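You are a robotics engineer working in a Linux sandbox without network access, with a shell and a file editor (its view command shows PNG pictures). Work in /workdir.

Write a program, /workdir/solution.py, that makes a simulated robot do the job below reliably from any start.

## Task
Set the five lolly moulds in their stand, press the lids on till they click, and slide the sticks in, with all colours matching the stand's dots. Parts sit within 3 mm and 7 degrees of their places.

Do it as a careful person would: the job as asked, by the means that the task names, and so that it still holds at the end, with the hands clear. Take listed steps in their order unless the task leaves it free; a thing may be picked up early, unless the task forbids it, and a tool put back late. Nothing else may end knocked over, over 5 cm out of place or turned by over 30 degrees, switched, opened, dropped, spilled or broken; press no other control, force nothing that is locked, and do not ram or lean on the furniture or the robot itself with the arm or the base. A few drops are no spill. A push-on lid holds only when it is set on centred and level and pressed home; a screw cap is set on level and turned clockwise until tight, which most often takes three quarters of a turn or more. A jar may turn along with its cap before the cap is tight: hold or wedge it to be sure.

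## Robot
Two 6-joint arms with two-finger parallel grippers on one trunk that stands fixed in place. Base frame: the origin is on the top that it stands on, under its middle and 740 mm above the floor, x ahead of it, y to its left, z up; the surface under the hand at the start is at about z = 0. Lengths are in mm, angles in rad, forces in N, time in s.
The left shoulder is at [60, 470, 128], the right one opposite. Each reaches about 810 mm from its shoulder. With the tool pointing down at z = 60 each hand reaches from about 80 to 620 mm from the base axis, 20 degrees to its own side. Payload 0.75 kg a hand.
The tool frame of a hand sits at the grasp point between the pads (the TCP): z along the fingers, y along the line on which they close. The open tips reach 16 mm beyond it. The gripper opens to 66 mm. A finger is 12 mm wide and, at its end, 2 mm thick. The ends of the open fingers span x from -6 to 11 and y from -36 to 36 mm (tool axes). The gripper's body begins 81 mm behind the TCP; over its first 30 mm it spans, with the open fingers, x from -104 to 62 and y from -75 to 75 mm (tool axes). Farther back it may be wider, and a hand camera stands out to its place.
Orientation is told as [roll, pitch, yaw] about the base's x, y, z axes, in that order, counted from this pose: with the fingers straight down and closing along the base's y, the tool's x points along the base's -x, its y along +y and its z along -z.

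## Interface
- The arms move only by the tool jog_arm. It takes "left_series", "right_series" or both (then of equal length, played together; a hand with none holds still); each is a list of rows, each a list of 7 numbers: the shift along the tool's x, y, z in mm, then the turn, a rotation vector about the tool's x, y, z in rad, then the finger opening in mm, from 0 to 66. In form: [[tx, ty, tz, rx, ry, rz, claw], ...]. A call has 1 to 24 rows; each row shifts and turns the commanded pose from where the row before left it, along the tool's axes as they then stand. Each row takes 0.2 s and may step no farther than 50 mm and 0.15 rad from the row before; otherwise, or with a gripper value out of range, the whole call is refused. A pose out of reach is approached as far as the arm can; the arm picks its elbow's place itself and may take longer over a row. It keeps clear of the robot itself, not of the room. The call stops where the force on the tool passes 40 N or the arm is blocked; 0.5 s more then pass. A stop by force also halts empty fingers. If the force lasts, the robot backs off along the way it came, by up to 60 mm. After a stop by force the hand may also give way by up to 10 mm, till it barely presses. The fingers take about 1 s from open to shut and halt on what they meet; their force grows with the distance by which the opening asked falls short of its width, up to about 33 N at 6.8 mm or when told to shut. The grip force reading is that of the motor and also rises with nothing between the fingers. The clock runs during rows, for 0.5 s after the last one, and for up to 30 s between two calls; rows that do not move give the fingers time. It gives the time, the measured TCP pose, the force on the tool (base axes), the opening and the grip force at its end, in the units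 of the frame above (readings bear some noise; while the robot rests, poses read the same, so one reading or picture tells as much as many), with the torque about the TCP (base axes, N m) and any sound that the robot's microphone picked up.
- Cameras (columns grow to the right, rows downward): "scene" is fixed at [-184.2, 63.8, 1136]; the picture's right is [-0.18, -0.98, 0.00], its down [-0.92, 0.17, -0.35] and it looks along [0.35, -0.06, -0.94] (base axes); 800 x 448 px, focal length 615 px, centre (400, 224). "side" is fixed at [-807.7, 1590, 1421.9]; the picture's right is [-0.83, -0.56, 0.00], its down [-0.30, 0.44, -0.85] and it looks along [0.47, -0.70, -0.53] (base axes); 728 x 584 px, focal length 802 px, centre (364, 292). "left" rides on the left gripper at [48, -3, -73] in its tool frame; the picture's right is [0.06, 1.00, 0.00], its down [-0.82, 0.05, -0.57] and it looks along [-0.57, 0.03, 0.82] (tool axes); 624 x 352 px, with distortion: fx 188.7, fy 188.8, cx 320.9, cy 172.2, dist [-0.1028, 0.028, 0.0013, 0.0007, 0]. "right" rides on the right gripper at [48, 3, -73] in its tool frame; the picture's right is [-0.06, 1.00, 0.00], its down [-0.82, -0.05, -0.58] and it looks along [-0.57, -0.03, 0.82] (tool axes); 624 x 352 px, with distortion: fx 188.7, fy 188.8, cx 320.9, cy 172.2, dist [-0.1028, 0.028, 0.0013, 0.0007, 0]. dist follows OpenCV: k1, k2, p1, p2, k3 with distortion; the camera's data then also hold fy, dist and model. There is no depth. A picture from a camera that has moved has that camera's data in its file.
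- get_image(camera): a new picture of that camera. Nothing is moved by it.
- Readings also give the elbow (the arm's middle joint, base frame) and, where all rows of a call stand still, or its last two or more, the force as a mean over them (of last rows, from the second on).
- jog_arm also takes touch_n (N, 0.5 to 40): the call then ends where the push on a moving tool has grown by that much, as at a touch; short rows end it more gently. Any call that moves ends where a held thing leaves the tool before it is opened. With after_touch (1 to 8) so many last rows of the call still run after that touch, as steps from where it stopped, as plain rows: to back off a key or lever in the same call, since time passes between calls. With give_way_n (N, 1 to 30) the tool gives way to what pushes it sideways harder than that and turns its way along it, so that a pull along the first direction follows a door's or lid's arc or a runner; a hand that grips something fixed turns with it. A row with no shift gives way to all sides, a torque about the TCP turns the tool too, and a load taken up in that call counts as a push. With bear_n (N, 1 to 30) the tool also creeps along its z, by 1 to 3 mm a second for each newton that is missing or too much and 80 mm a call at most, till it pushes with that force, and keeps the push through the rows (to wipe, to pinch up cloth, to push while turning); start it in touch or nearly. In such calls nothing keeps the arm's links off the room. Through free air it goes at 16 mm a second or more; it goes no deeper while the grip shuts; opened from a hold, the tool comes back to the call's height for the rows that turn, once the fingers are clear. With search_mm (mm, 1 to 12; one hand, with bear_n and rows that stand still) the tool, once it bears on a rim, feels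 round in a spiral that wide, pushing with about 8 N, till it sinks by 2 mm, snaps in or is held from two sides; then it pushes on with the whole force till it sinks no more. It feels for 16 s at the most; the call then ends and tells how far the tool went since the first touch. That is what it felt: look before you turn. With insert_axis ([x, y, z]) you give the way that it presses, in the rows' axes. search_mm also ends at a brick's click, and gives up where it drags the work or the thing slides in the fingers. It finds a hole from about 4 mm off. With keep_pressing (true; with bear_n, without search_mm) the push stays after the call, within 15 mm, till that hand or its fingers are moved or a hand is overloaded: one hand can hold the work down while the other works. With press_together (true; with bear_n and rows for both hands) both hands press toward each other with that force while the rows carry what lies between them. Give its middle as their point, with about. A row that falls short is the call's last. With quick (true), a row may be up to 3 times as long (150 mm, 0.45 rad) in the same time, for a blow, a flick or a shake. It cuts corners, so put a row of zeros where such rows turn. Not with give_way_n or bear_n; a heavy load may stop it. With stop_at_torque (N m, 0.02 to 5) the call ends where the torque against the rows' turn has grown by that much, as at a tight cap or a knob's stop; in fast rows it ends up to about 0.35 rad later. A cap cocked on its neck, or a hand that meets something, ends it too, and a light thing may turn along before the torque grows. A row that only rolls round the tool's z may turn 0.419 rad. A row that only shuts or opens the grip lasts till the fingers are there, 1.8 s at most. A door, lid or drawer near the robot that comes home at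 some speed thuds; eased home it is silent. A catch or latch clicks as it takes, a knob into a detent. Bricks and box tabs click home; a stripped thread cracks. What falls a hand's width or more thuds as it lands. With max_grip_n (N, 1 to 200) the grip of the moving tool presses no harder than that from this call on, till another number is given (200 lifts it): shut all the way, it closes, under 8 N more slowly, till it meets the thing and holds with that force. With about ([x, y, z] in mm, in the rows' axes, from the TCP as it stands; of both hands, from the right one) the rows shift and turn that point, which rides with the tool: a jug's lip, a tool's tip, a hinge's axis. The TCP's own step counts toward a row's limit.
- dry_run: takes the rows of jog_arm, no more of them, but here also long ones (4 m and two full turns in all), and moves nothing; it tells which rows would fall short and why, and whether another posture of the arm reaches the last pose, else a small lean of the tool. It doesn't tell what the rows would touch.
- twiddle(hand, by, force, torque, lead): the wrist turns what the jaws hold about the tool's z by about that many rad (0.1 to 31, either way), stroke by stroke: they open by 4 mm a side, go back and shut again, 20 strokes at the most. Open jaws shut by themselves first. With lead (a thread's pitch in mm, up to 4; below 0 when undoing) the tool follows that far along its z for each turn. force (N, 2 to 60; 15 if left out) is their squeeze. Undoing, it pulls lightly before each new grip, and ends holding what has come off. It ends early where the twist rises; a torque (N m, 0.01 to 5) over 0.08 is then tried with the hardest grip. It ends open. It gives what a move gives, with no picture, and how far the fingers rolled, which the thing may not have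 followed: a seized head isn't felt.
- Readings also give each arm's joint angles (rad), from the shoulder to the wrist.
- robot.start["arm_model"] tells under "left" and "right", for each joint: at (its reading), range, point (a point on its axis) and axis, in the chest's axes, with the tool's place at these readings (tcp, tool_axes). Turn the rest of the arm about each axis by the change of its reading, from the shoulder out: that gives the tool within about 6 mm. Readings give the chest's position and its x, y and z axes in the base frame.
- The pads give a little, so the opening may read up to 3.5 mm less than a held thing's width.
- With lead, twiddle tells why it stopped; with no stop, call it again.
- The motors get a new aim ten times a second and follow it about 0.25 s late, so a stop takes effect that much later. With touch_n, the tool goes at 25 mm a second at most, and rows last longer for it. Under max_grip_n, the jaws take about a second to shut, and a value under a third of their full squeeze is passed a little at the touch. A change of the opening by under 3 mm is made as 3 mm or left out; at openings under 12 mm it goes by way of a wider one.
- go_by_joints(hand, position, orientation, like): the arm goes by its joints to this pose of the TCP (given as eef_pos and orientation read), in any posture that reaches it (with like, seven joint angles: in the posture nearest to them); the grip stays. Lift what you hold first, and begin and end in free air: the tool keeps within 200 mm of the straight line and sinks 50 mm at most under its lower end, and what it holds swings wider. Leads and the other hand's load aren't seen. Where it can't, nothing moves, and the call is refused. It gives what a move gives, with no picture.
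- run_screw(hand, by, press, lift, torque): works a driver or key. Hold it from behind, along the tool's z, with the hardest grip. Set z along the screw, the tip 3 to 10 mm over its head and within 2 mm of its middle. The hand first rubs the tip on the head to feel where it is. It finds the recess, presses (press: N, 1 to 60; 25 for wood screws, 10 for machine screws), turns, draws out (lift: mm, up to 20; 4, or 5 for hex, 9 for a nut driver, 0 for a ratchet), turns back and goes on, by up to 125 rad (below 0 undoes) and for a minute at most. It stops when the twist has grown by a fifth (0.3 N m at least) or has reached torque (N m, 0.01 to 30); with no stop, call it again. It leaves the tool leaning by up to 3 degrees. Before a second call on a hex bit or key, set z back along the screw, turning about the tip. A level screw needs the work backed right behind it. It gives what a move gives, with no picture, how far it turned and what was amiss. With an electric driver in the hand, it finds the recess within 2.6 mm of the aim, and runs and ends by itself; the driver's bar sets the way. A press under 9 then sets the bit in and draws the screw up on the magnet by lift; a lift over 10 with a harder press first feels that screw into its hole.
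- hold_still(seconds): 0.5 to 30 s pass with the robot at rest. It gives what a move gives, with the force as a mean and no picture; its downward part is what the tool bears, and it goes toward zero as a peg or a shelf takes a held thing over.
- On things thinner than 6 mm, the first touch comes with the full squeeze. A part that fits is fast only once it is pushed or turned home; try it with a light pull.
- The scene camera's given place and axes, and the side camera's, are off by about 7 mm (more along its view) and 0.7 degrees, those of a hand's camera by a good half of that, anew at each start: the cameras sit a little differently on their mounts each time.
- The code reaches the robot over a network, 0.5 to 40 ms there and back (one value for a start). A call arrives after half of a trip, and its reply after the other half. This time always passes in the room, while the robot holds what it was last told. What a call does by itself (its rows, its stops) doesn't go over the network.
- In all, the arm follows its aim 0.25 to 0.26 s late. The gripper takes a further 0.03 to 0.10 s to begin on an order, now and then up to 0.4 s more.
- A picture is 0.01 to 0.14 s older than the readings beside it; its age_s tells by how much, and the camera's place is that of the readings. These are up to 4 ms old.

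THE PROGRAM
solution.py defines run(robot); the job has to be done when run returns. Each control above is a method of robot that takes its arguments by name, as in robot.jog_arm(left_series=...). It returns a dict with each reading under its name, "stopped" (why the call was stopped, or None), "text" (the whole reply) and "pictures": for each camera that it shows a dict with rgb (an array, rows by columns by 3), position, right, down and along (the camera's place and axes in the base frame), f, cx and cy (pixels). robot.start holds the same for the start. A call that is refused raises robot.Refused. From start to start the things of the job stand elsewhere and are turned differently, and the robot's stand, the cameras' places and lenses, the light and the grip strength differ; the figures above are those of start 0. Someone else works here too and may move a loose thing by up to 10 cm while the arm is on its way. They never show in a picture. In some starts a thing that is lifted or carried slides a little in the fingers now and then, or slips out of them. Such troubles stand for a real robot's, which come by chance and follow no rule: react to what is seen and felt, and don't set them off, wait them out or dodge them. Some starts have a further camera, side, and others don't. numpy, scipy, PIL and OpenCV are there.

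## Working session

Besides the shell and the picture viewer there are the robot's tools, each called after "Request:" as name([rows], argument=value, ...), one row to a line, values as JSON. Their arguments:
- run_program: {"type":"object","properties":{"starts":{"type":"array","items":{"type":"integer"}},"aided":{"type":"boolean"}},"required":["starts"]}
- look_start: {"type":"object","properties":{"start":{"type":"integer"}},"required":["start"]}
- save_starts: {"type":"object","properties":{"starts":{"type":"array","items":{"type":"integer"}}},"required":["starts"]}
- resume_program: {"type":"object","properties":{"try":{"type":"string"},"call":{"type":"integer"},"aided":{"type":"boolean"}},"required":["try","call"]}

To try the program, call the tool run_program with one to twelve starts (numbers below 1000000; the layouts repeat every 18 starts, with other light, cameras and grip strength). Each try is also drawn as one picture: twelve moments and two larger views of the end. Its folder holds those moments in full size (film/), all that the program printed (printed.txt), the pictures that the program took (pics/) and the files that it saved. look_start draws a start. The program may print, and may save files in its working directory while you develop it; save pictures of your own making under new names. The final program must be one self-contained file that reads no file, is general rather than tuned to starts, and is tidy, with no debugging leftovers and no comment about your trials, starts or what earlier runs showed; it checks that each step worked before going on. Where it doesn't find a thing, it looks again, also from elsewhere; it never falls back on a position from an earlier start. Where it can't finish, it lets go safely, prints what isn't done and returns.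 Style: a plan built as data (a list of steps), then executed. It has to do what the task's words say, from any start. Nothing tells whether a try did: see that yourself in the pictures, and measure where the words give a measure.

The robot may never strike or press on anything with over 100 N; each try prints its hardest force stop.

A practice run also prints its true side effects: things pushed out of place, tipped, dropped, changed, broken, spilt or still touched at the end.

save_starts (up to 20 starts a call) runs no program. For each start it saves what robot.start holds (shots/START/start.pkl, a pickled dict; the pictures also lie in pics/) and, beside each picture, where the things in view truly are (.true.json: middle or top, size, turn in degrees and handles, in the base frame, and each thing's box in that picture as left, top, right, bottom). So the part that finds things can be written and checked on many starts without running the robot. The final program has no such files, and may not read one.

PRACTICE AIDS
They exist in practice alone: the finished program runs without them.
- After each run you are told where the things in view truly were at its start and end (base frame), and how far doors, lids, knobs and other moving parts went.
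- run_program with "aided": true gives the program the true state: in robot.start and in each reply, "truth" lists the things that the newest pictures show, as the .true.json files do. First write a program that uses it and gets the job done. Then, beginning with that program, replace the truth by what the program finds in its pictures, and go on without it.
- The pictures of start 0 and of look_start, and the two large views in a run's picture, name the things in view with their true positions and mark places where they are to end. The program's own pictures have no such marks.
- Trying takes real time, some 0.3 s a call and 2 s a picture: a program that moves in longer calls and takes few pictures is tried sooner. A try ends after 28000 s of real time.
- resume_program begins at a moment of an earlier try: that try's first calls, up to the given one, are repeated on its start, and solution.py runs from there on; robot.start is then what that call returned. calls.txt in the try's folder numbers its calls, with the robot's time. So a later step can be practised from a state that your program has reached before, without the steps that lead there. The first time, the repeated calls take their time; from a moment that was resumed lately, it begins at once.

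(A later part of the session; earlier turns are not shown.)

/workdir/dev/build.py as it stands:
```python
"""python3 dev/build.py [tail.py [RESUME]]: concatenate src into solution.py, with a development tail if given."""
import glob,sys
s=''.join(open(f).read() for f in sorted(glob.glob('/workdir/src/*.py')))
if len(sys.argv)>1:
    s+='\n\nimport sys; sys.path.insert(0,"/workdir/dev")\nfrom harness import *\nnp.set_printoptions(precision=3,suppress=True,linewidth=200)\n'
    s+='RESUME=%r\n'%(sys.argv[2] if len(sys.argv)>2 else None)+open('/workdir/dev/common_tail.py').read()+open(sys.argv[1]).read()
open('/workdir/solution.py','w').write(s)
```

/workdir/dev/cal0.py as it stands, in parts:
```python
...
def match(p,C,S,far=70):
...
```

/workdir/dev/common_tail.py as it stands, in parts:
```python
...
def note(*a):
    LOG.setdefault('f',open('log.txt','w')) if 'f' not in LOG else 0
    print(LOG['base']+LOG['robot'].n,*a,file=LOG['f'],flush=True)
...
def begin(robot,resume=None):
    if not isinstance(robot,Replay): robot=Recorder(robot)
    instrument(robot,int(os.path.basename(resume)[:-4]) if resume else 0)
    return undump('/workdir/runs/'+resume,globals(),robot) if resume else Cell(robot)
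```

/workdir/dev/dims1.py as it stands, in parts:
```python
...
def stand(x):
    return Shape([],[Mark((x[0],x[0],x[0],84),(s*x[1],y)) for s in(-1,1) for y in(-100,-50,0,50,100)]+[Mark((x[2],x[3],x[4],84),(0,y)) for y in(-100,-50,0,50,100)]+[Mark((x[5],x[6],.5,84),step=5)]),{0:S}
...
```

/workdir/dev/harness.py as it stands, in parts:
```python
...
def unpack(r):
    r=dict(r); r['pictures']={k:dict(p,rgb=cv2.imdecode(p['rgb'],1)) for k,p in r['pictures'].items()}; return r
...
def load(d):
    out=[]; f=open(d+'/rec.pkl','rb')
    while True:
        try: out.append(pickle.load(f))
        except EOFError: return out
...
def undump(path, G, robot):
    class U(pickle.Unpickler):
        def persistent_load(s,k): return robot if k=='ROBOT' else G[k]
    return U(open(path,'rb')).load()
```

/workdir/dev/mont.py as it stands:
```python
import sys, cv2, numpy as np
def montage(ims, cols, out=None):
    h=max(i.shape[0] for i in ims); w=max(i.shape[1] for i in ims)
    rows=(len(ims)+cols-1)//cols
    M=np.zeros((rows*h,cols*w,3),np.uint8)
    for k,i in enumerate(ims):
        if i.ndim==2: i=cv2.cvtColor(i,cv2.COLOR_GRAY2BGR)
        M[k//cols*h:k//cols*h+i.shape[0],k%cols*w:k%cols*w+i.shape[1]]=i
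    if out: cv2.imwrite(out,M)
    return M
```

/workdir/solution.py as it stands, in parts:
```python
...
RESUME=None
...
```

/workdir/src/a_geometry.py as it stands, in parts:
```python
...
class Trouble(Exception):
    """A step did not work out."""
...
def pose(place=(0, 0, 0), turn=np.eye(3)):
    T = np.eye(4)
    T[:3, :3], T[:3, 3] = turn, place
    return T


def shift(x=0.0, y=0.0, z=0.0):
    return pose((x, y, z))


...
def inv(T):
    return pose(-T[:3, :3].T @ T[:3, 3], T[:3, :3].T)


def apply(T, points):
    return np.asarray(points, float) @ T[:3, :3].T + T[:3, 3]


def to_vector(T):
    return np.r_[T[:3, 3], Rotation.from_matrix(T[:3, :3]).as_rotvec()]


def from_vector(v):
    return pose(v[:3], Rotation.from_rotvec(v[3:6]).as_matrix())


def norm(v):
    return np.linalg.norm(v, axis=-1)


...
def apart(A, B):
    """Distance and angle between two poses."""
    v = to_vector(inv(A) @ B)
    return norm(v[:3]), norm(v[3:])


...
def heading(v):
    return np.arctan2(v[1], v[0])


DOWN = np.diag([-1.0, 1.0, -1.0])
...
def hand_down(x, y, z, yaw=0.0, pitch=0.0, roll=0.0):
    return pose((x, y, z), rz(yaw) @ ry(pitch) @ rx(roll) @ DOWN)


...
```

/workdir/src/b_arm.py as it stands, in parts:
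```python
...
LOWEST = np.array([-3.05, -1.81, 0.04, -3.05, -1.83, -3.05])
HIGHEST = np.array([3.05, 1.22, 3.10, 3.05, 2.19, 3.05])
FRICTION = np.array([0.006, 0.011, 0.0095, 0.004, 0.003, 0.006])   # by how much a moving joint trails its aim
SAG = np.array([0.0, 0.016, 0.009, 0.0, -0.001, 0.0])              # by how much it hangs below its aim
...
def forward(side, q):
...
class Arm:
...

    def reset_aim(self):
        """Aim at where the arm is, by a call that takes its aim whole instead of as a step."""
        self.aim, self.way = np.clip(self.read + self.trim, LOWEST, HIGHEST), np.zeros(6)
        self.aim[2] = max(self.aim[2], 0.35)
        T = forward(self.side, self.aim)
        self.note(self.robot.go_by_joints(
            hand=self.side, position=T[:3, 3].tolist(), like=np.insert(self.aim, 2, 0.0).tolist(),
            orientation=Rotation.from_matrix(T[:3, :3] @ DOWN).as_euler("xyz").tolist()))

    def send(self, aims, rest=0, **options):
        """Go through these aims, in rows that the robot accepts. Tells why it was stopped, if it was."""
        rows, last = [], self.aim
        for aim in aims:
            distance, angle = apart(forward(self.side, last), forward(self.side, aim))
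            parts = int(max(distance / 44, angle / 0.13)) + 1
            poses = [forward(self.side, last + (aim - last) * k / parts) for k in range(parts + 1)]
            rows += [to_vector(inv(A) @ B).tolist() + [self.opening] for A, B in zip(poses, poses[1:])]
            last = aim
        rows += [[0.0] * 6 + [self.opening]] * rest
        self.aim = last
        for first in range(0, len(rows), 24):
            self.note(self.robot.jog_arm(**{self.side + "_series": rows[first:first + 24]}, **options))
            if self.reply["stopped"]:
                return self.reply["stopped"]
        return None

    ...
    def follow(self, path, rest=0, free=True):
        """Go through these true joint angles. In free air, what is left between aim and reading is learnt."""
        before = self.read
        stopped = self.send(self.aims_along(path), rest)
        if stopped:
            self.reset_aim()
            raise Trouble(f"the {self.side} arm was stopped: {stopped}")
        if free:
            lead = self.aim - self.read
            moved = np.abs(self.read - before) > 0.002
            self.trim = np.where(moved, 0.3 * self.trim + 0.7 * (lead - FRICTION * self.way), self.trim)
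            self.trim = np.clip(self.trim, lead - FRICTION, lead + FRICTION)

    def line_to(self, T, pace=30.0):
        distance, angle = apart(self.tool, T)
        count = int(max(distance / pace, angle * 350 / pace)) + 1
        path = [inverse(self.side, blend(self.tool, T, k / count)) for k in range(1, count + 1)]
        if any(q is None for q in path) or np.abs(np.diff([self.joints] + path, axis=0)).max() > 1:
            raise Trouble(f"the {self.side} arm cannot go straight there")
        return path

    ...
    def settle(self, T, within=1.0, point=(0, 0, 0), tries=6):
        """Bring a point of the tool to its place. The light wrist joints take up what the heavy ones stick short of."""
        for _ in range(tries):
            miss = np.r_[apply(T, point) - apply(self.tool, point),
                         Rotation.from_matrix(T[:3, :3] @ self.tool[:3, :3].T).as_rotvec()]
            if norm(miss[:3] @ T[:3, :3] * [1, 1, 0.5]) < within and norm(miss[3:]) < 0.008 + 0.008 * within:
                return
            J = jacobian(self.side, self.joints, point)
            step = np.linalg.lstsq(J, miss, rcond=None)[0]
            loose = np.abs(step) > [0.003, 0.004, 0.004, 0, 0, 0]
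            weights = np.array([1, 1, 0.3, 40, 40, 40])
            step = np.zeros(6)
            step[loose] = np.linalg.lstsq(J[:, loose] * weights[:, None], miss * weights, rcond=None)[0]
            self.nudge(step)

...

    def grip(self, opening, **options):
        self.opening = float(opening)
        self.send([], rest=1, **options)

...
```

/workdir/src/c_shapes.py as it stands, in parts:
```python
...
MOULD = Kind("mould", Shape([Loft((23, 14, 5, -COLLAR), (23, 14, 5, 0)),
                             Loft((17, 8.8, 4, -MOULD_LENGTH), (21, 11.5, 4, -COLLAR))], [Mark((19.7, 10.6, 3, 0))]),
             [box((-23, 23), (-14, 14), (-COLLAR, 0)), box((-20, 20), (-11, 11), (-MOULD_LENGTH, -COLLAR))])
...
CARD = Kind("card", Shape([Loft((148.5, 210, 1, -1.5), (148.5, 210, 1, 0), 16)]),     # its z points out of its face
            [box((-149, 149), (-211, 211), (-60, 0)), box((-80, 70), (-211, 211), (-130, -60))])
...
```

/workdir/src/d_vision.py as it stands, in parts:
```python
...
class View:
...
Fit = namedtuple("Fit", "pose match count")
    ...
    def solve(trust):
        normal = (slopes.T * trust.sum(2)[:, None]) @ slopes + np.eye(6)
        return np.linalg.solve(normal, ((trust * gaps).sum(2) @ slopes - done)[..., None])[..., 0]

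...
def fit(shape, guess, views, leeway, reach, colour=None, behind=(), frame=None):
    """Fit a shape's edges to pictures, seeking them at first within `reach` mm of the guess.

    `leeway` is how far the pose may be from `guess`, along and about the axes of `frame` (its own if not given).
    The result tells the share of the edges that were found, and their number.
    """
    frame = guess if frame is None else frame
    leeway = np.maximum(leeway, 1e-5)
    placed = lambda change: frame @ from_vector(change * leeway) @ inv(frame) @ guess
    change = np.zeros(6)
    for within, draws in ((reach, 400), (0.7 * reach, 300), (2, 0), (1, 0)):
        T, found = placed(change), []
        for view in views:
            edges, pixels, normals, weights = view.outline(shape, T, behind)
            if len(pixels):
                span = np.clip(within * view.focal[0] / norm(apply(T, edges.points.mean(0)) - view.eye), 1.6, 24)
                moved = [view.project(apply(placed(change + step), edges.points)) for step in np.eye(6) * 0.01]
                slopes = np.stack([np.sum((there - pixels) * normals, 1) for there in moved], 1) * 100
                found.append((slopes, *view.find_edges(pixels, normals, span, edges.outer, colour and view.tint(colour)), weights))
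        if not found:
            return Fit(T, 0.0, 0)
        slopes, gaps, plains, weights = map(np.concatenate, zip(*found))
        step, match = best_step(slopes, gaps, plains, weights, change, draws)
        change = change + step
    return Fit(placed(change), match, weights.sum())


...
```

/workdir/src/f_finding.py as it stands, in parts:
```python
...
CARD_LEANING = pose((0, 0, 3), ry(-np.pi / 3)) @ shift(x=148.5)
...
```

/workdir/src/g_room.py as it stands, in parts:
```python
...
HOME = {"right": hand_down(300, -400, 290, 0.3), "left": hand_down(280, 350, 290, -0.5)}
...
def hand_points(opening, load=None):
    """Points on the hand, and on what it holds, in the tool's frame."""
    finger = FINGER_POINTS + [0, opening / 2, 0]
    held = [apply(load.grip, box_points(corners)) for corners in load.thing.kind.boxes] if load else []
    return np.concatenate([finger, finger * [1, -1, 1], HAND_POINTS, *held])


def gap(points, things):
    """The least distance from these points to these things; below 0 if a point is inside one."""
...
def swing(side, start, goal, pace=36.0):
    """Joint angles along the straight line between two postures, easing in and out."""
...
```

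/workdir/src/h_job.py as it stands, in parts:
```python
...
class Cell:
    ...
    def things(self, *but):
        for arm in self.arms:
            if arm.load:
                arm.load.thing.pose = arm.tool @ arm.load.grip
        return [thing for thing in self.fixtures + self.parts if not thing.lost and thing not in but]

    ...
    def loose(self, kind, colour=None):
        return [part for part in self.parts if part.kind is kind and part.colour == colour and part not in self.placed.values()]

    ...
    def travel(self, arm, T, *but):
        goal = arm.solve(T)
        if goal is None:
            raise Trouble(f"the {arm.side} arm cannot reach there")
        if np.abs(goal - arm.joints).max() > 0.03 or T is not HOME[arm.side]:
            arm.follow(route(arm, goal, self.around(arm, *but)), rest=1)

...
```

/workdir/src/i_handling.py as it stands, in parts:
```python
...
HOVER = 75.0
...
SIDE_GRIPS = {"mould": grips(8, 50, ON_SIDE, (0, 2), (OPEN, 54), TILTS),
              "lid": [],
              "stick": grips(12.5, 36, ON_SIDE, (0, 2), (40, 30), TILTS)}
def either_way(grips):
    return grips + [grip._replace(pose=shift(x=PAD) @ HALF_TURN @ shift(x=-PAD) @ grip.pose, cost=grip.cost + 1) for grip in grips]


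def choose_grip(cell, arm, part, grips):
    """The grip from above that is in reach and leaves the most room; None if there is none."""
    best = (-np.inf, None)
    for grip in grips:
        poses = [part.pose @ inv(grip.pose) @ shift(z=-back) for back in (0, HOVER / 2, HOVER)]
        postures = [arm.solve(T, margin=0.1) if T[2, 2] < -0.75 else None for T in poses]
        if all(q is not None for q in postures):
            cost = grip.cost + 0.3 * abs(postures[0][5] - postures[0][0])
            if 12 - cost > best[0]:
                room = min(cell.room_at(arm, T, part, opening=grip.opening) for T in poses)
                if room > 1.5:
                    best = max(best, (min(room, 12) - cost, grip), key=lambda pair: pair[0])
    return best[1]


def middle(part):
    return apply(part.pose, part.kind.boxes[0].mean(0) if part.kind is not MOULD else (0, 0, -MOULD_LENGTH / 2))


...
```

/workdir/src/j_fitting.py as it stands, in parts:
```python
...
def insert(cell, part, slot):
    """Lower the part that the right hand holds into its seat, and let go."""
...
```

View /workdir/v/a.png

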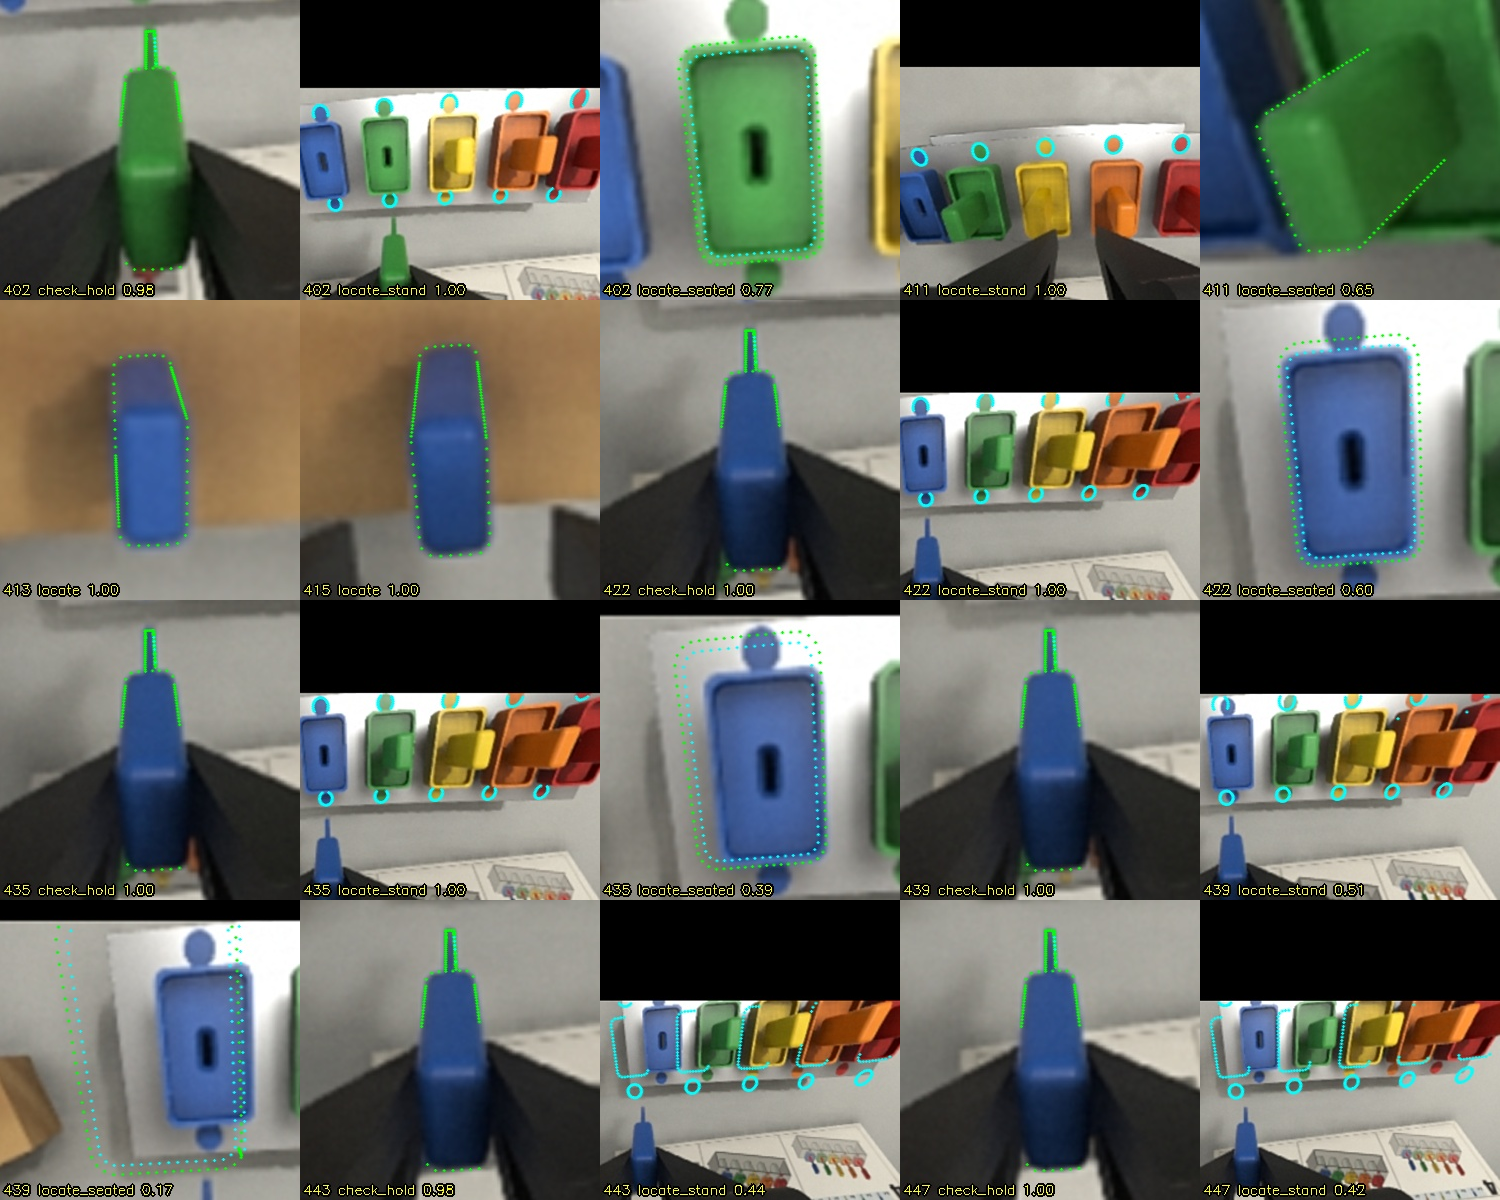

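```bash
cd /workdir && cat > dev/u6.py <<'E'
exec(open('/workdir/dev/core.py').read())
for n in (64,321,411,433,437):
    f='/workdir/runs/018_start16/ck/%d.pkl'%n
    if os.path.exists(f): c=undump(f,globals(),None); print(n,'det of stand rotation',np.linalg.det(c.stand.pose[:3,:3]))
def why(cell,arm,part,grips):
    for g in grips:
        poses=[part.pose@inv(g.pose)@shift(z=-b) for b in (0,HOVER/2,HOVER)]
        reach=[arm.solve(T,.1) is not None if T[2,2]<-.75 else '-' for T in poses]
        if reach[0]=='-': continue
        pts=hand_points(g.opening); r=sorted((min(gap(apply(T,pts),[t]) for T in poses),str(t)) for t in cell.things(part))[:2]
        print('  ',arm.side,g.opening,'%.0f'%g.cost,reach,[(round(a,1),b) for a,b in r])
for run in ('018_start11','018_start15'):
    f=sorted(glob.glob('/workdir/runs/%s/ck/*.pkl'%run),key=lambda f:int(os.path.basename(f)[:-4]))[-1]; cell=undump(f,globals(),None)
    print(run,'card',[(t.pose@inv(CARD_LEANING))[:3,3].round() for t in cell.fixtures if t.kind is CARD])
    for m in cell.loose(MOULD):
        print(m.lost,middle(m).round(),np.degrees(heading(m.pose[:3,2])).round())
        if middle(m)[0]>380:
            for arm in cell.arms: why(cell,arm,m,[g for g in either_way(SIDE_GRIPS['mould']) if g.opening<60 and g.cost<6])
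E
python3 dev/u6.py; grep -n -B3 -A12 STOP runs/018_start15/log.txt | cut -c1-190
```

```text
64 det of stand rotation 1.0000000000000002
411 det of stand rotation 1.0079505492671021
433 det of stand rotation 1.0240417840662808
437 det of stand rotation 1.0738732706707566
018_start11 card [array([ 483., -196.,    0.])]
False [409. -44.  15.] 78.0
   right 54 2 [True, True, True] [(np.float64(-3.2), 'stand'), (np.float64(1.5), 'mould')]
   right 54 4 [True, True, True] [(np.float64(-4.3), 'stand'), (np.float64(0.0), 'mould')]
   right 54 4 [True, True, True] [(np.float64(-2.1), 'stand'), (np.float64(5.3), 'mould')]
   right 54 4 [True, True, True] [(np.float64(-1.1), 'stand'), (np.float64(2.5), 'mould')]
   right 54 6 [True, True, True] [(np.float64(-2.2), 'stand'), (np.float64(0.1), 'mould')]
   right 54 6 [True, True, True] [(np.float64(0.0), 'stand'), (np.float64(5.5), 'mould')]
   left 54 2 [False, False, False] [(np.float64(-3.2), 'stand'), (np.float64(1.5), 'mould')]
   left 54 4 [False, False, False] [(np.float64(-4.3), 'stand'), (np.float64(0.0), 'mould')]
   left 54 4 [False, False, False] [(np.float64(-2.1), 'stand'), (np.float64(5.3), 'mould')]
   left 54 4 [False, False, False] [(np.float64(-1.1), 'stand'), (np.float64(2.5), 'mould')]
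   left 54 6 [False, False, False] [(np.float64(-2.2), 'stand'), (np.float64(0.1), 'mould')]
   left 54 6 [False, False, False] [(np.float64(0.0), 'stand'), (np.float64(5.5), 'mould')]
018_start15 card [array([ 488., -169.,    2.])]
False [ 432. -122.   11.] 85.0
   right 54 2 [True, True, True] [(np.float64(1.9), 'mould'), (np.float64(14.3), 'stand')]
   right 54 4 [True, True, True] [(np.float64(3.7), 'mould'), (np.float64(10.6), 'stand')]
   right 54 4 [True, True, True] [(np.float64(0.3), 'mould'), (np.float64(18.3), 'stand')]
   right 54 4 [True, True, True] [(np.float64(-2.5), 'mould'), (np.float64(15.5), 'stand')]
   right 54 6 [True, True, True] [(np.float64(-1.1), 'mould'), (np.float64(13.1), 'stand')]
   right 54 6 [True, True, True] [(np.float64(-3.8), 'mould'), (np.float64(18.3), 'stand')]
   left 54 2 [False, False, False] [(np.float64(1.9), 'mould'), (np.float64(14.3), 'stand')]
   left 54 4 [False, False, False] [(np.float64(3.7), 'mould'), (np.float64(10.6), 'stand')]
   left 54 4 [False, False, False] [(np.float64(0.3), 'mould'), (np.float64(18.3), 'stand')]
   left 54 4 [False, False, False] [(np.float64(-2.5), 'mould'), (np.float64(15.5), 'stand')]
   left 54 6 [False, False, False] [(np.float64(-1.1), 'mould'), (np.float64(13.1), 'stand')]
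   left 54 6 [False, False, False] [(np.float64(-3.8), 'mould'), (np.float64(18.3), 'stand')]
False [363. -93.  13.] 5.0
400-917 settle right 0 [-0.0 0.9 -0.8 | 0.0 -0.2 -0.0]
401-918 grip right 0 {'max_grip_n': 18.0} -> 37.5 16.0 None
402-920 fit check_hold None m 0.87 n 130 [0.3 0.4 -0.1 | -0.1 0.6 -0.5] at [199.7  38.1  90.8]
403:922 STOP right stopped in row 8 (right hand): the held thing left the tool; the commanded pose is now the measured one
404-923 TROUBLE the right arm was stopped: stopped in row 8 (right hand): the held thing left the tool; the commanded pose is now the measured one
405-925 grip right 30 {} -> 30.0 0.0 None
406-926 == ckpt recovered
407-932 TROUBLE there is no way to grip the mould
408-934 == ckpt recovered
409-934 TROUBLE there is no way to grip the mould
410-936 == ckpt recovered
411-936 TROUBLE there is no way to grip the mould
412-938 == ckpt recovered
413-938 TROUBLE there is no way to grip the mould
414-940 == ckpt recovered
```

```bash
cd /workdir && python3 - <<'E'
import sys,glob; sys.path.insert(0,'/workdir/dev')
from harness import load,unpack
from mont import montage
import numpy as np, cv2
for d in sorted(glob.glob('/workdir/runs/01[78]*')):
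    if d.endswith('018_start10'): continue
    L=load(d); print(d[-12:],[n for n,(m,k,r) in enumerate(L) if not isinstance(r,str) and 'out of reach' in r['text']][:12])
L=load('/workdir/runs/018_start15'); ims=[]
for n in range(918,934):
    m,k,r=L[n]
    if m=='get_image': ims.append(cv2.putText(unpack(r)['pictures'][k['camera']]['rgb'][:,:,::-1].copy(),'%d %s'%(n,k['camera']),(5,20),0,.7,(0,0,255),2)); continue
    rows=k.get('right_series',[])
    print(n,m,len(rows),r['clock'],r['right_eef_pos'],r['right_orientation'],r['right_width'],r.get('heard'))
print(list(L[922][2].keys())); print(L[922][2]['text'][-600:])
print(list(load('/workdir/runs/018_start12')[330][2].keys()))
montage(ims,2,'/workdir/v/a.png')
E
```

```text
s/017_start0 []
/017_start10 []
/017_start11 []
s/017_start2 []
/018_start11 []
/018_start12 [328, 330, 331, 332, 333, 334, 335, 336]
/018_start13 []
/018_start14 []
/018_start15 []
/018_start16 []
s/018_start2 []
918 jog_arm 1 1120.7 [202.4, -15.2, 17.1] [0.007, 0.047, -1.578] 37.5 None
919 jog_arm 5 1122.2 [201.9, -20.5, 92.3] [0.009, 0.051, -1.581] 37.5 None
921 jog_arm 3 1123.6 [203.1, -19.8, 93.3] [0.012, 0.044, -1.592] 37.5 None
922 jog_arm 8 1126.6 [202.9, -17.0, 16.2] [0.006, 0.037, -1.581] 5.1 None
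923 go_by_joints 0 1127.3 [201.0, -18.0, 16.3] [-0.003, 0.031, -1.576] 0.0 None
924 jog_arm 2 1128.2 [200.9, -18.1, 16.4] [-0.003, 0.031, -1.576] 0.0 None
925 jog_arm 1 1129.3 [198.0, -17.9, 16.3] [-0.005, 0.028, -1.571] 30.0 None
926 jog_arm 0 1130.3 [198.1, -17.8, 16.4] [-0.005, 0.03, -1.571] 30.0 None
927 jog_arm 20 1134.8 [293.8, -404.3, 292.5] [-0.007, 0.007, 0.295] 30.0 None
928 jog_arm 0 1137.8 [293.6, -404.5, 292.3] [-0.007, 0.007, 0.295] 30.0 None
930 jog_arm 0 1139.5 [293.4, -404.6, 292.2] [-0.007, 0.007, 0.295] 30.0 None
932 jog_arm 0 1142.8 [293.1, -404.7, 292.0] [-0.007, 0.009, 0.295] 30.0 None
933 jog_arm 2 1144.7 [293.0, -404.8, 291.9] [-0.007, 0.009, 0.295] 30.0 None
['stopped', 'text', 'clock', 'left_eef_pos', 'left_orientation', 'left_wrist_force', 'left_moment', 'left_width', 'left_grip_force', 'left_joint angles', 'left_elbow', 'right_eef_pos', 'right_orientation', 'right_wrist_force', 'right_moment', 'right_width', 'right_grip_force', 'right_joint angles', 'right_elbow', "right joints allow a turn about the tool's z of", 'chest position', 'chest axes', 'stopped in row 8 (right hand)', 'pictures']
77, 0.016]
left_elbow: [15.0, 495.0, 430.0]
right_eef_pos: [202.9, -17.0, 16.2]
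right_orientation: [0.006, 0.037, -1.581]
right_wrist_force: [0.0, -2.4, -1.1]
right_moment: [0.1, -0.02, 0.1]
right_width: 5.1
right_grip_force: 0.2
right_joint angles: [1.262, 0.529, 0.0, 1.532, 0.007, 1.044, 2.84]
right_elbow: [121.1, -277.0, 356.9]
right joints allow a turn about the tool's z of: [0.175, -5.76]
chest position: [-0.1, -0.1, 128.0]
chest axes: [[1.0, 0.0, 0.0], [0.0, 1.0, 0.0], [0.0, 0.0, 1.0]]
stopped in row 8 (right hand): the held thing left the tool; the commanded pose is now the measured one
['stopped', 'text', 'clock', 'left_eef_pos', 'left_orientation', 'left_wrist_force', 'left_moment', 'left_width', 'left_grip_force', 'left_joint angles', 'left_elbow', 'right_eef_pos', 'right_orientation', 'right_wrist_force', 'right_moment', 'right_width', 'right_grip_force', 'right_joint angles', 'right_elbow', 'right hand out of reach, approached as far as the arm can', "right joints allow a turn about the tool's z of", 'chest position', 'chest axes', 'pictures']
```

View /workdir/v/a.png

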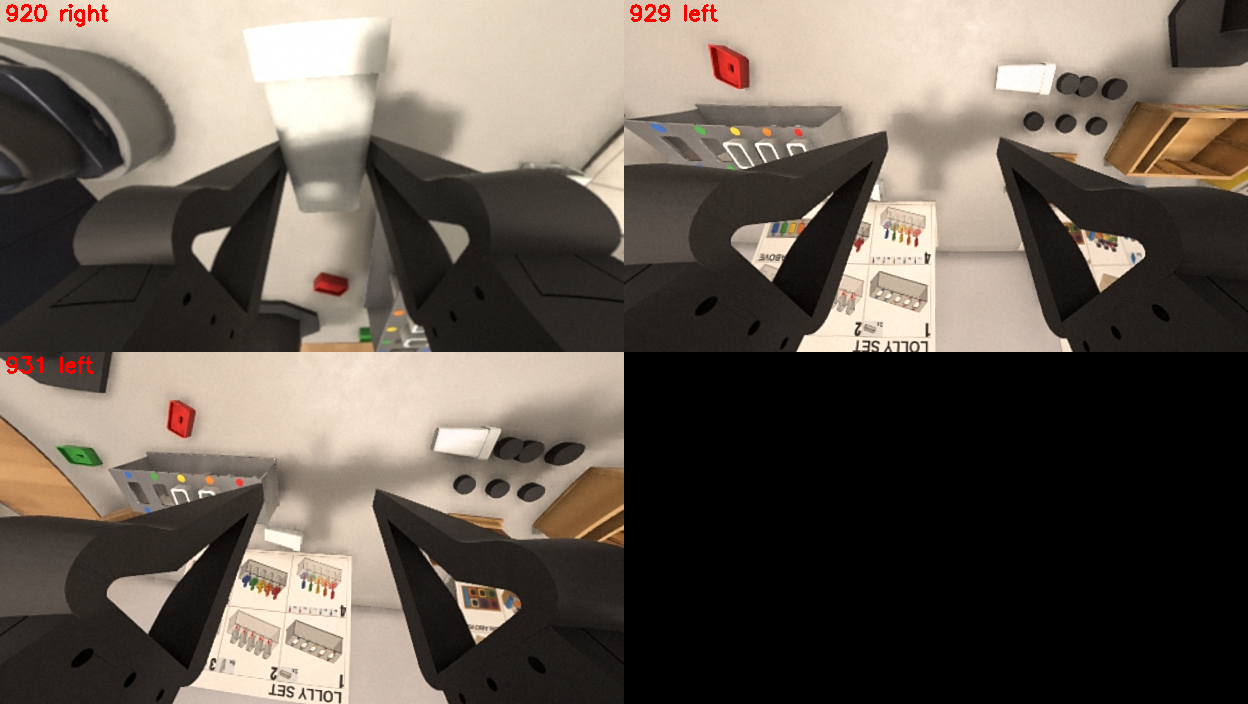

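```bash
cd /workdir && python3 - <<'E'
import glob,re,numpy as np
for d in sorted(glob.glob('runs/018*')):
    X=[]
    for l in open(d+'/log.txt'):
        m=re.match(r'(\d+) fit check_hold (\w+) m (\S+) n \d+ \[(.*)\|(.*)\] at',l)
        if m: X.append([int(m[1]),float(m[3])]+[float(x) for x in (m[4]+m[5]).split()])
    X=np.array(X); big=X[(np.hypot(X[:,2],X[:,4])>2.8)|(np.abs(X[:,6])>2.5)]
    print(d,len(X),'min match',X[:,1].min(),'stops',sum('STOP' in l for l in open(d+'/log.txt')),'big',len(big)); print(big[:8].round(1).tolist())
E
cat > dev/tail_a.py <<'E'
def run(robot):
    cell=begin(robot,RESUME); arm=cell.right
    arm.reset_aim(); cell.travel(arm,HOME['right'])
    def test(T):
        q=arm.solve(shift(z=75)@T); q2=arm.solve(T)
        if q is None or q2 is None: return None
        P=[forward('right',x) for x in np.linspace(arm.aim,q,8)]+[T]
        return robot.dry_run(right_series=[to_vector(inv(A)@B).tolist()+[54.] for A,B in zip(P,P[1:])])
    t=time.time()
    for T in (hand_down(145,-351,19,1.67),hand_down(300,-351,19,0)):
        r=test(T); print({k:v for k,v in r.items() if 'left' not in k and 'chest' not in k})
    print(time.time()-t)
    for rad in (120,145,170,200,230):
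        row=''
        for yaw in np.arange(-180,180,30):
            r=test(hand_down(60+rad*np.cos(.9),-470+rad*np.sin(.9),19,.9+np.radians(yaw)))
            row+=' ' if r is None else 'X' if 'body' in r['text'] else '?' if 'short by' in r['text'] else '.'
        print(rad,row)
    for x,y in ((80,-60),(110,-60),(140,-40),(60,-130)):
        row=''
        for yaw in np.arange(-180,180,30):
            r=test(hand_down(x,y,19,np.radians(yaw)))
            row+=' ' if r is None else 'X' if 'body' in r['text'] else '?' if 'short by' in r['text'] else '.'
        print(x,y,row)
    print(time.time()-t,robot.hold_still(seconds=.5)['clock'])
E
python3 dev/build.py dev/tail_a.py
```

```text
runs/018_start10 2416 min match 0.8 stops 0 big 1
[[13861.0, 0.9, 2.8, -0.6, -0.2, 0.3, 0.8, -0.8]]
runs/018_start11 8 min match 0.78 stops 0 big 0
[]
runs/018_start12 14 min match 0.79 stops 1 big 0
[]
runs/018_start13 16 min match 0.7 stops 0 big 2
[[303.0, 0.9, -0.2, 0.2, -0.2, 0.1, 3.7, -0.1], [331.0, 0.9, 1.0, 0.2, -5.4, 0.1, -0.9, -0.2]]
runs/018_start14 1 min match 0.92 stops 0 big 0
[]
runs/018_start15 65 min match 0.72 stops 1 big 2
[[634.0, 0.8, 0.0, 0.4, 12.4, -0.3, -10.2, 0.4], [646.0, 0.7, 0.8, 0.4, 7.1, 0.1, -5.8, 0.1]]
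runs/018_start16 24 min match 0.79 stops 0 big 0
[]
runs/018_start2 20 min match 0.74 stops 0 big 0
[]
```

Request:
run_program(starts=[12])

```text
start 12: the program ran to its end; ended at 5 s after 105 calls; force stops 0; side effects: none; picture: runs/019_start12/film.png
truly, at the start (base frame, mm): lolly mould middle [210.0, 59.0, 12.0], turned 75.0 degrees; lolly stick middle [459.0, -473.0, 58.0], turned -76.0 degrees; lolly mould middle [318.0, 50.0, 12.0], turned 79.0 degrees; lolly stick middle [434.0, -374.0, 58.0], turned -76.0 degrees; lolly mould middle [424.0, 52.0, 12.0], turned 81.0 degrees; lolly stick middle [467.0, -506.0, 58.0], turned -76.0 degrees; lolly mould middle [177.0, 168.0, 12.0], turned 94.0 degrees; lolly stick middle [450.0, -440.0, 58.0], turned -76.0 degrees; lolly mould middle [302.0, 169.0, 12.0], turned 120.0 degrees; lolly stick middle [442.0, -407.0, 58.0], turned -76.0 degrees; mould lid middle [355.0, -373.0, 9.0], turned 118.0 degrees; mould lid middle [266.0, -446.0, 9.0], turned 178.0 degrees; mould lid middle [215.0, -142.0, 9.0], turned 21.0 degrees; mould lid middle [236.0, -239.0, 9.0], turned 22.0 degrees; mould lid middle [145.0, -351.0, 9.0], turned -175.0 degrees; short divider middle [399.0, 375.0, 35.0], turned -90.0 degrees
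truly, at the end (base frame, mm): lolly mould middle [210.0, 59.0, 12.0], turned 75.0 degrees; lolly stick middle [459.0, -473.0, 58.0], turned -76.0 degrees; lolly mould middle [318.0, 50.0, 12.0], turned 79.0 degrees; lolly stick middle [434.0, -374.0, 58.0], turned -76.0 degrees; lolly mould middle [424.0, 52.0, 12.0], turned 81.0 degrees; lolly stick middle [467.0, -506.0, 58.0], turned -76.0 degrees; lolly mould middle [177.0, 168.0, 12.0], turned 94.0 degrees; lolly stick middle [450.0, -440.0, 58.0], turned -76.0 degrees; lolly mould middle [302.0, 169.0, 12.0], turned 120.0 degrees; lolly stick middle [442.0, -407.0, 58.0], turned -76.0 degrees; mould lid middle [355.0, -373.0, 9.0], turned 118.0 degrees; mould lid middle [266.0, -446.0, 9.0], turned 178.0 degrees; mould lid middle [215.0, -142.0, 9.0], turned 21.0 degrees; mould lid middle [236.0, -239.0, 9.0], turned 22.0 degrees; mould lid middle [145.0, -351.0, 9.0], turned -175.0 degrees; short divider middle [399.0, 375.0, 35.0], turned -90.0 degrees
{'stopped': None, 'text': "right hand would fall short: row 8 (row 8: the arm would meet the robot's body; short by 34.0 mm and 0.0 rad; no clear posture reaches the last pose from here; it does with the tool turned by [-0.262, -0.017, 0.0] rad about the base axes)", 'right hand would fall short': "row 8 (row 8: the arm would meet the robot's body; short by 34.0 mm and 0.0 rad; no clear posture reaches the last pose from here; it does with the tool turned by [-0.262, -0.017, 0.0] rad about the base axes)", 'pictures': {}}
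{'stopped': None, 'text': 'every row is in reach', 'every row is in reach': '', 'pictures': {}}
0.13800382614135742
120  XXXXXXXXXXX
145  XXXXX.XXXXX
170  .XXX...XXX.
200  ...........
230  ...........
80 -60 .XX ...XXX.X
110 -60 ... ........
140 -40 ............
60 -130 ... ........
7.968746185302734 5.0
```

```bash
cd /workdir && grep -h "locate_seated" runs/018_start{2,12,13,16}/log.txt | awk '{z=$NF; gsub("]","",z); k=(z>130)?"stick":($4=="None"?"mould":"lid"); a[k]=a[k]" "$6} END{for(k in a) print k,a[k]}' | cut -c1-420; grep -h -B2 "SOUND" runs/018_start{2,13}/log.txt | cut -c1-100 | head -12
python3 - <<'E'
import re
def sub(f,a,b,n=1):
    s=open('src/'+f+'.py').read(); assert s.count(a)>=1,(f,a); open('src/'+f+'.py','w').write(s.replace(a,b) if n==0 else s.replace(a,b,n))
def between(f,a,b,new):
    s=open('src/'+f+'.py').read(); i=s.index(a); j=s.index(b,i) if b else len(s); open('src/'+f+'.py','w').write(s[:i]+new+s[j:])

sub('d_vision',"    return Fit(placed(change), match, weights.sum())","    return Fit(from_vector(to_vector(placed(change))), match, weights.sum())")

between('b_arm','    def send(','    def line_to(','''    def rows_through(self, aims):
        poses = [forward(self.side, aim) for aim in [self.aim, *aims]]
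        return [to_vector(inv(A) @ B).tolist() + [self.opening] for A, B in zip(poses, poses[1:])]

    def can_follow(self, path):
        """Whether the arm can go through these true joint angles without meeting the robot's body."""
        stops = path[::-1][::len(path) // 22 + 1][::-1]
        rows = self.rows_through([q - self.offsets + self.trim for q in stops])
        return not rows or "fall short" not in self.robot.dry_run(**{self.side + "_series": rows})["text"]

    def send(self, aims, rest=0, **options):
        """Go through these aims, in rows that the robot accepts, and rest for so many rows."""
        stops = [self.aim]
        for aim in aims:
            distance, angle = apart(forward(self.side, stops[-1]), forward(self.side, aim))
            stops += list(np.linspace(stops[-1], aim, int(max(distance / 44, angle / 0.13)) + 2)[1:])
        rows = self.rows_through(stops[1:]) + [[0.0] * 6 + [self.opening]] * rest
        for first in range(0, len(rows), 24):
            self.note(self.robot.jog_arm(**{self.side + "_series": rows[first:first + 24]}, **options))
            if self.reply["stopped"]:
                self.aim = self.read
                raise Trouble(self.reply["stopped"].split(";")[0])
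            if "out of reach" in self.reply["text"]:
                self.aim = self.read + self.trim + FRICTION * self.way
                raise Trouble(f"the {self.side} arm fell short")
        self.aim = stops[-1]

    def learn(self, before):
        """In free air, what is left between aim and reading tells how far the joints that moved hang below their aim."""
        lead = self.aim - self.read
        trim = np.where(np.abs(self.read - before) > 0.0015, 0.3 * self.trim + 0.7 * (lead - FRICTION * self.way), self.trim)
        trim = np.clip(trim, lead - FRICTION, lead + FRICTION)
        if np.abs(trim + SAG).max() > 0.06:
            raise Trouble(f"the {self.side} arm is held up")
        self.trim = trim

    def follow(self, path, rest=0, free=True):
        """Go through these true joint angles; `free` if nothing is to be touched."""
        aims, before, last = [], self.read, self.joints
        for q in path:
            moves = np.abs(q - last) > 0.0012
            self.way, last = np.where(moves, np.sign(q - last), self.way), np.where(moves, q, last)
            aims.append(q - self.offsets + self.trim + FRICTION * self.way)
        self.send(aims, rest)
        if free:
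            self.learn(before)

''')
between('b_arm','        before = self.read\n        stopped = self.send([np.where(go','    def grip(','''        before = self.read
        self.send([np.where(go, self.read + step + self.trim + FRICTION * self.way, self.aim)])
        self.learn(before)

''')
sub('b_arm','''                return
            J = jacobian''','''                return
            if norm(miss[:3]) > 14:
                raise Trouble(f"the {self.side} arm is held up")
            J = jacobian''')
between('b_arm','    def reset_aim','    def rows_through','''    def reset_aim(self):
        """Aim at where the arm is, by a call that takes its aim whole instead of as a step."""
        aim = np.clip(self.read - SAG, LOWEST, HIGHEST)
        aim[2] = max(aim[2], 0.35)
        T = forward(self.side, aim)
        self.note(self.robot.go_by_joints(
            hand=self.side, position=T[:3, 3].tolist(), like=np.insert(aim, 2, 0.0).tolist(),
            orientation=Rotation.from_matrix(T[:3, :3] @ DOWN).as_euler("xyz").tolist()))
        self.aim, self.trim, self.way = aim, -SAG, np.zeros(6)

''')

between('g_room','    best = (-np.inf, None)\n    for way in ways','SIGHT =','''    tight = []
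    for way in ways:
        stops = [start] + way + [goal]
        path = [q for a, b in zip(stops, stops[1:]) if np.abs(a - b).max() > 1e-6 for q in swing(arm.side, a, b)]
        least = min(map(clear, path), default=needed)
        if least < needed:
            tight.append((least, path))
        elif arm.can_follow(path):
            return path
    for least, path in sorted(tight, key=lambda pair: -pair[0]):
        if least >= min(needed - 2, 8) and arm.can_follow(path):
            return path
    raise Trouble(f"there is no clear way for the {arm.side} arm")


''')
E
cat runs/018_start2/film.png >/dev/null
```

```text
lid  0.82 0.65 0.64 0.64 0.76 0.88 0.63 0.17
mould  0.89 0.82 0.82 0.85 0.85
stick  0.92 0.92 0.93 0.91 0.93 0.86 0.80 0.77 0.86 0.91 0.89 0.89 0.92 0.93 0.74 0.77 0.57 0.66 0.67 0.64 0.60 0.92 0.91 0.90 0.90 0.72 0.82 0.92 0.81 0.94 0.85 0.86 0.90 0.89 0.88 0.88 0.87 0.90 0.90 0.83 0.87 0.84 0.91 0.83 0.90 0.86 0.93 0.94 0.93 0.93 0.94 0.81 0.88 0.89 0.93 0.97 0.92 0.92 0.73 0.75 0.72 0.76 0.64 0.77 0.65 0.60 0.39
241 == ckpt press_lid 0 t=358
244 settle right 1 [0.2 0.7 -0.4 | 0.1 0.4 -0.3]
245 SOUND heard: snap
--
262 == ckpt press_lid 1 t=382
264 settle right 0 [0.2 -1.2 -1.1 | 0.2 0.1 0.2]
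266 SOUND heard: snap
--
284 == ckpt press_lid 2 t=416
286 settle right 0 [-0.5 -0.5 -1.8 | -0.0 -0.1 0.3]
288 SOUND heard: snap
--
```

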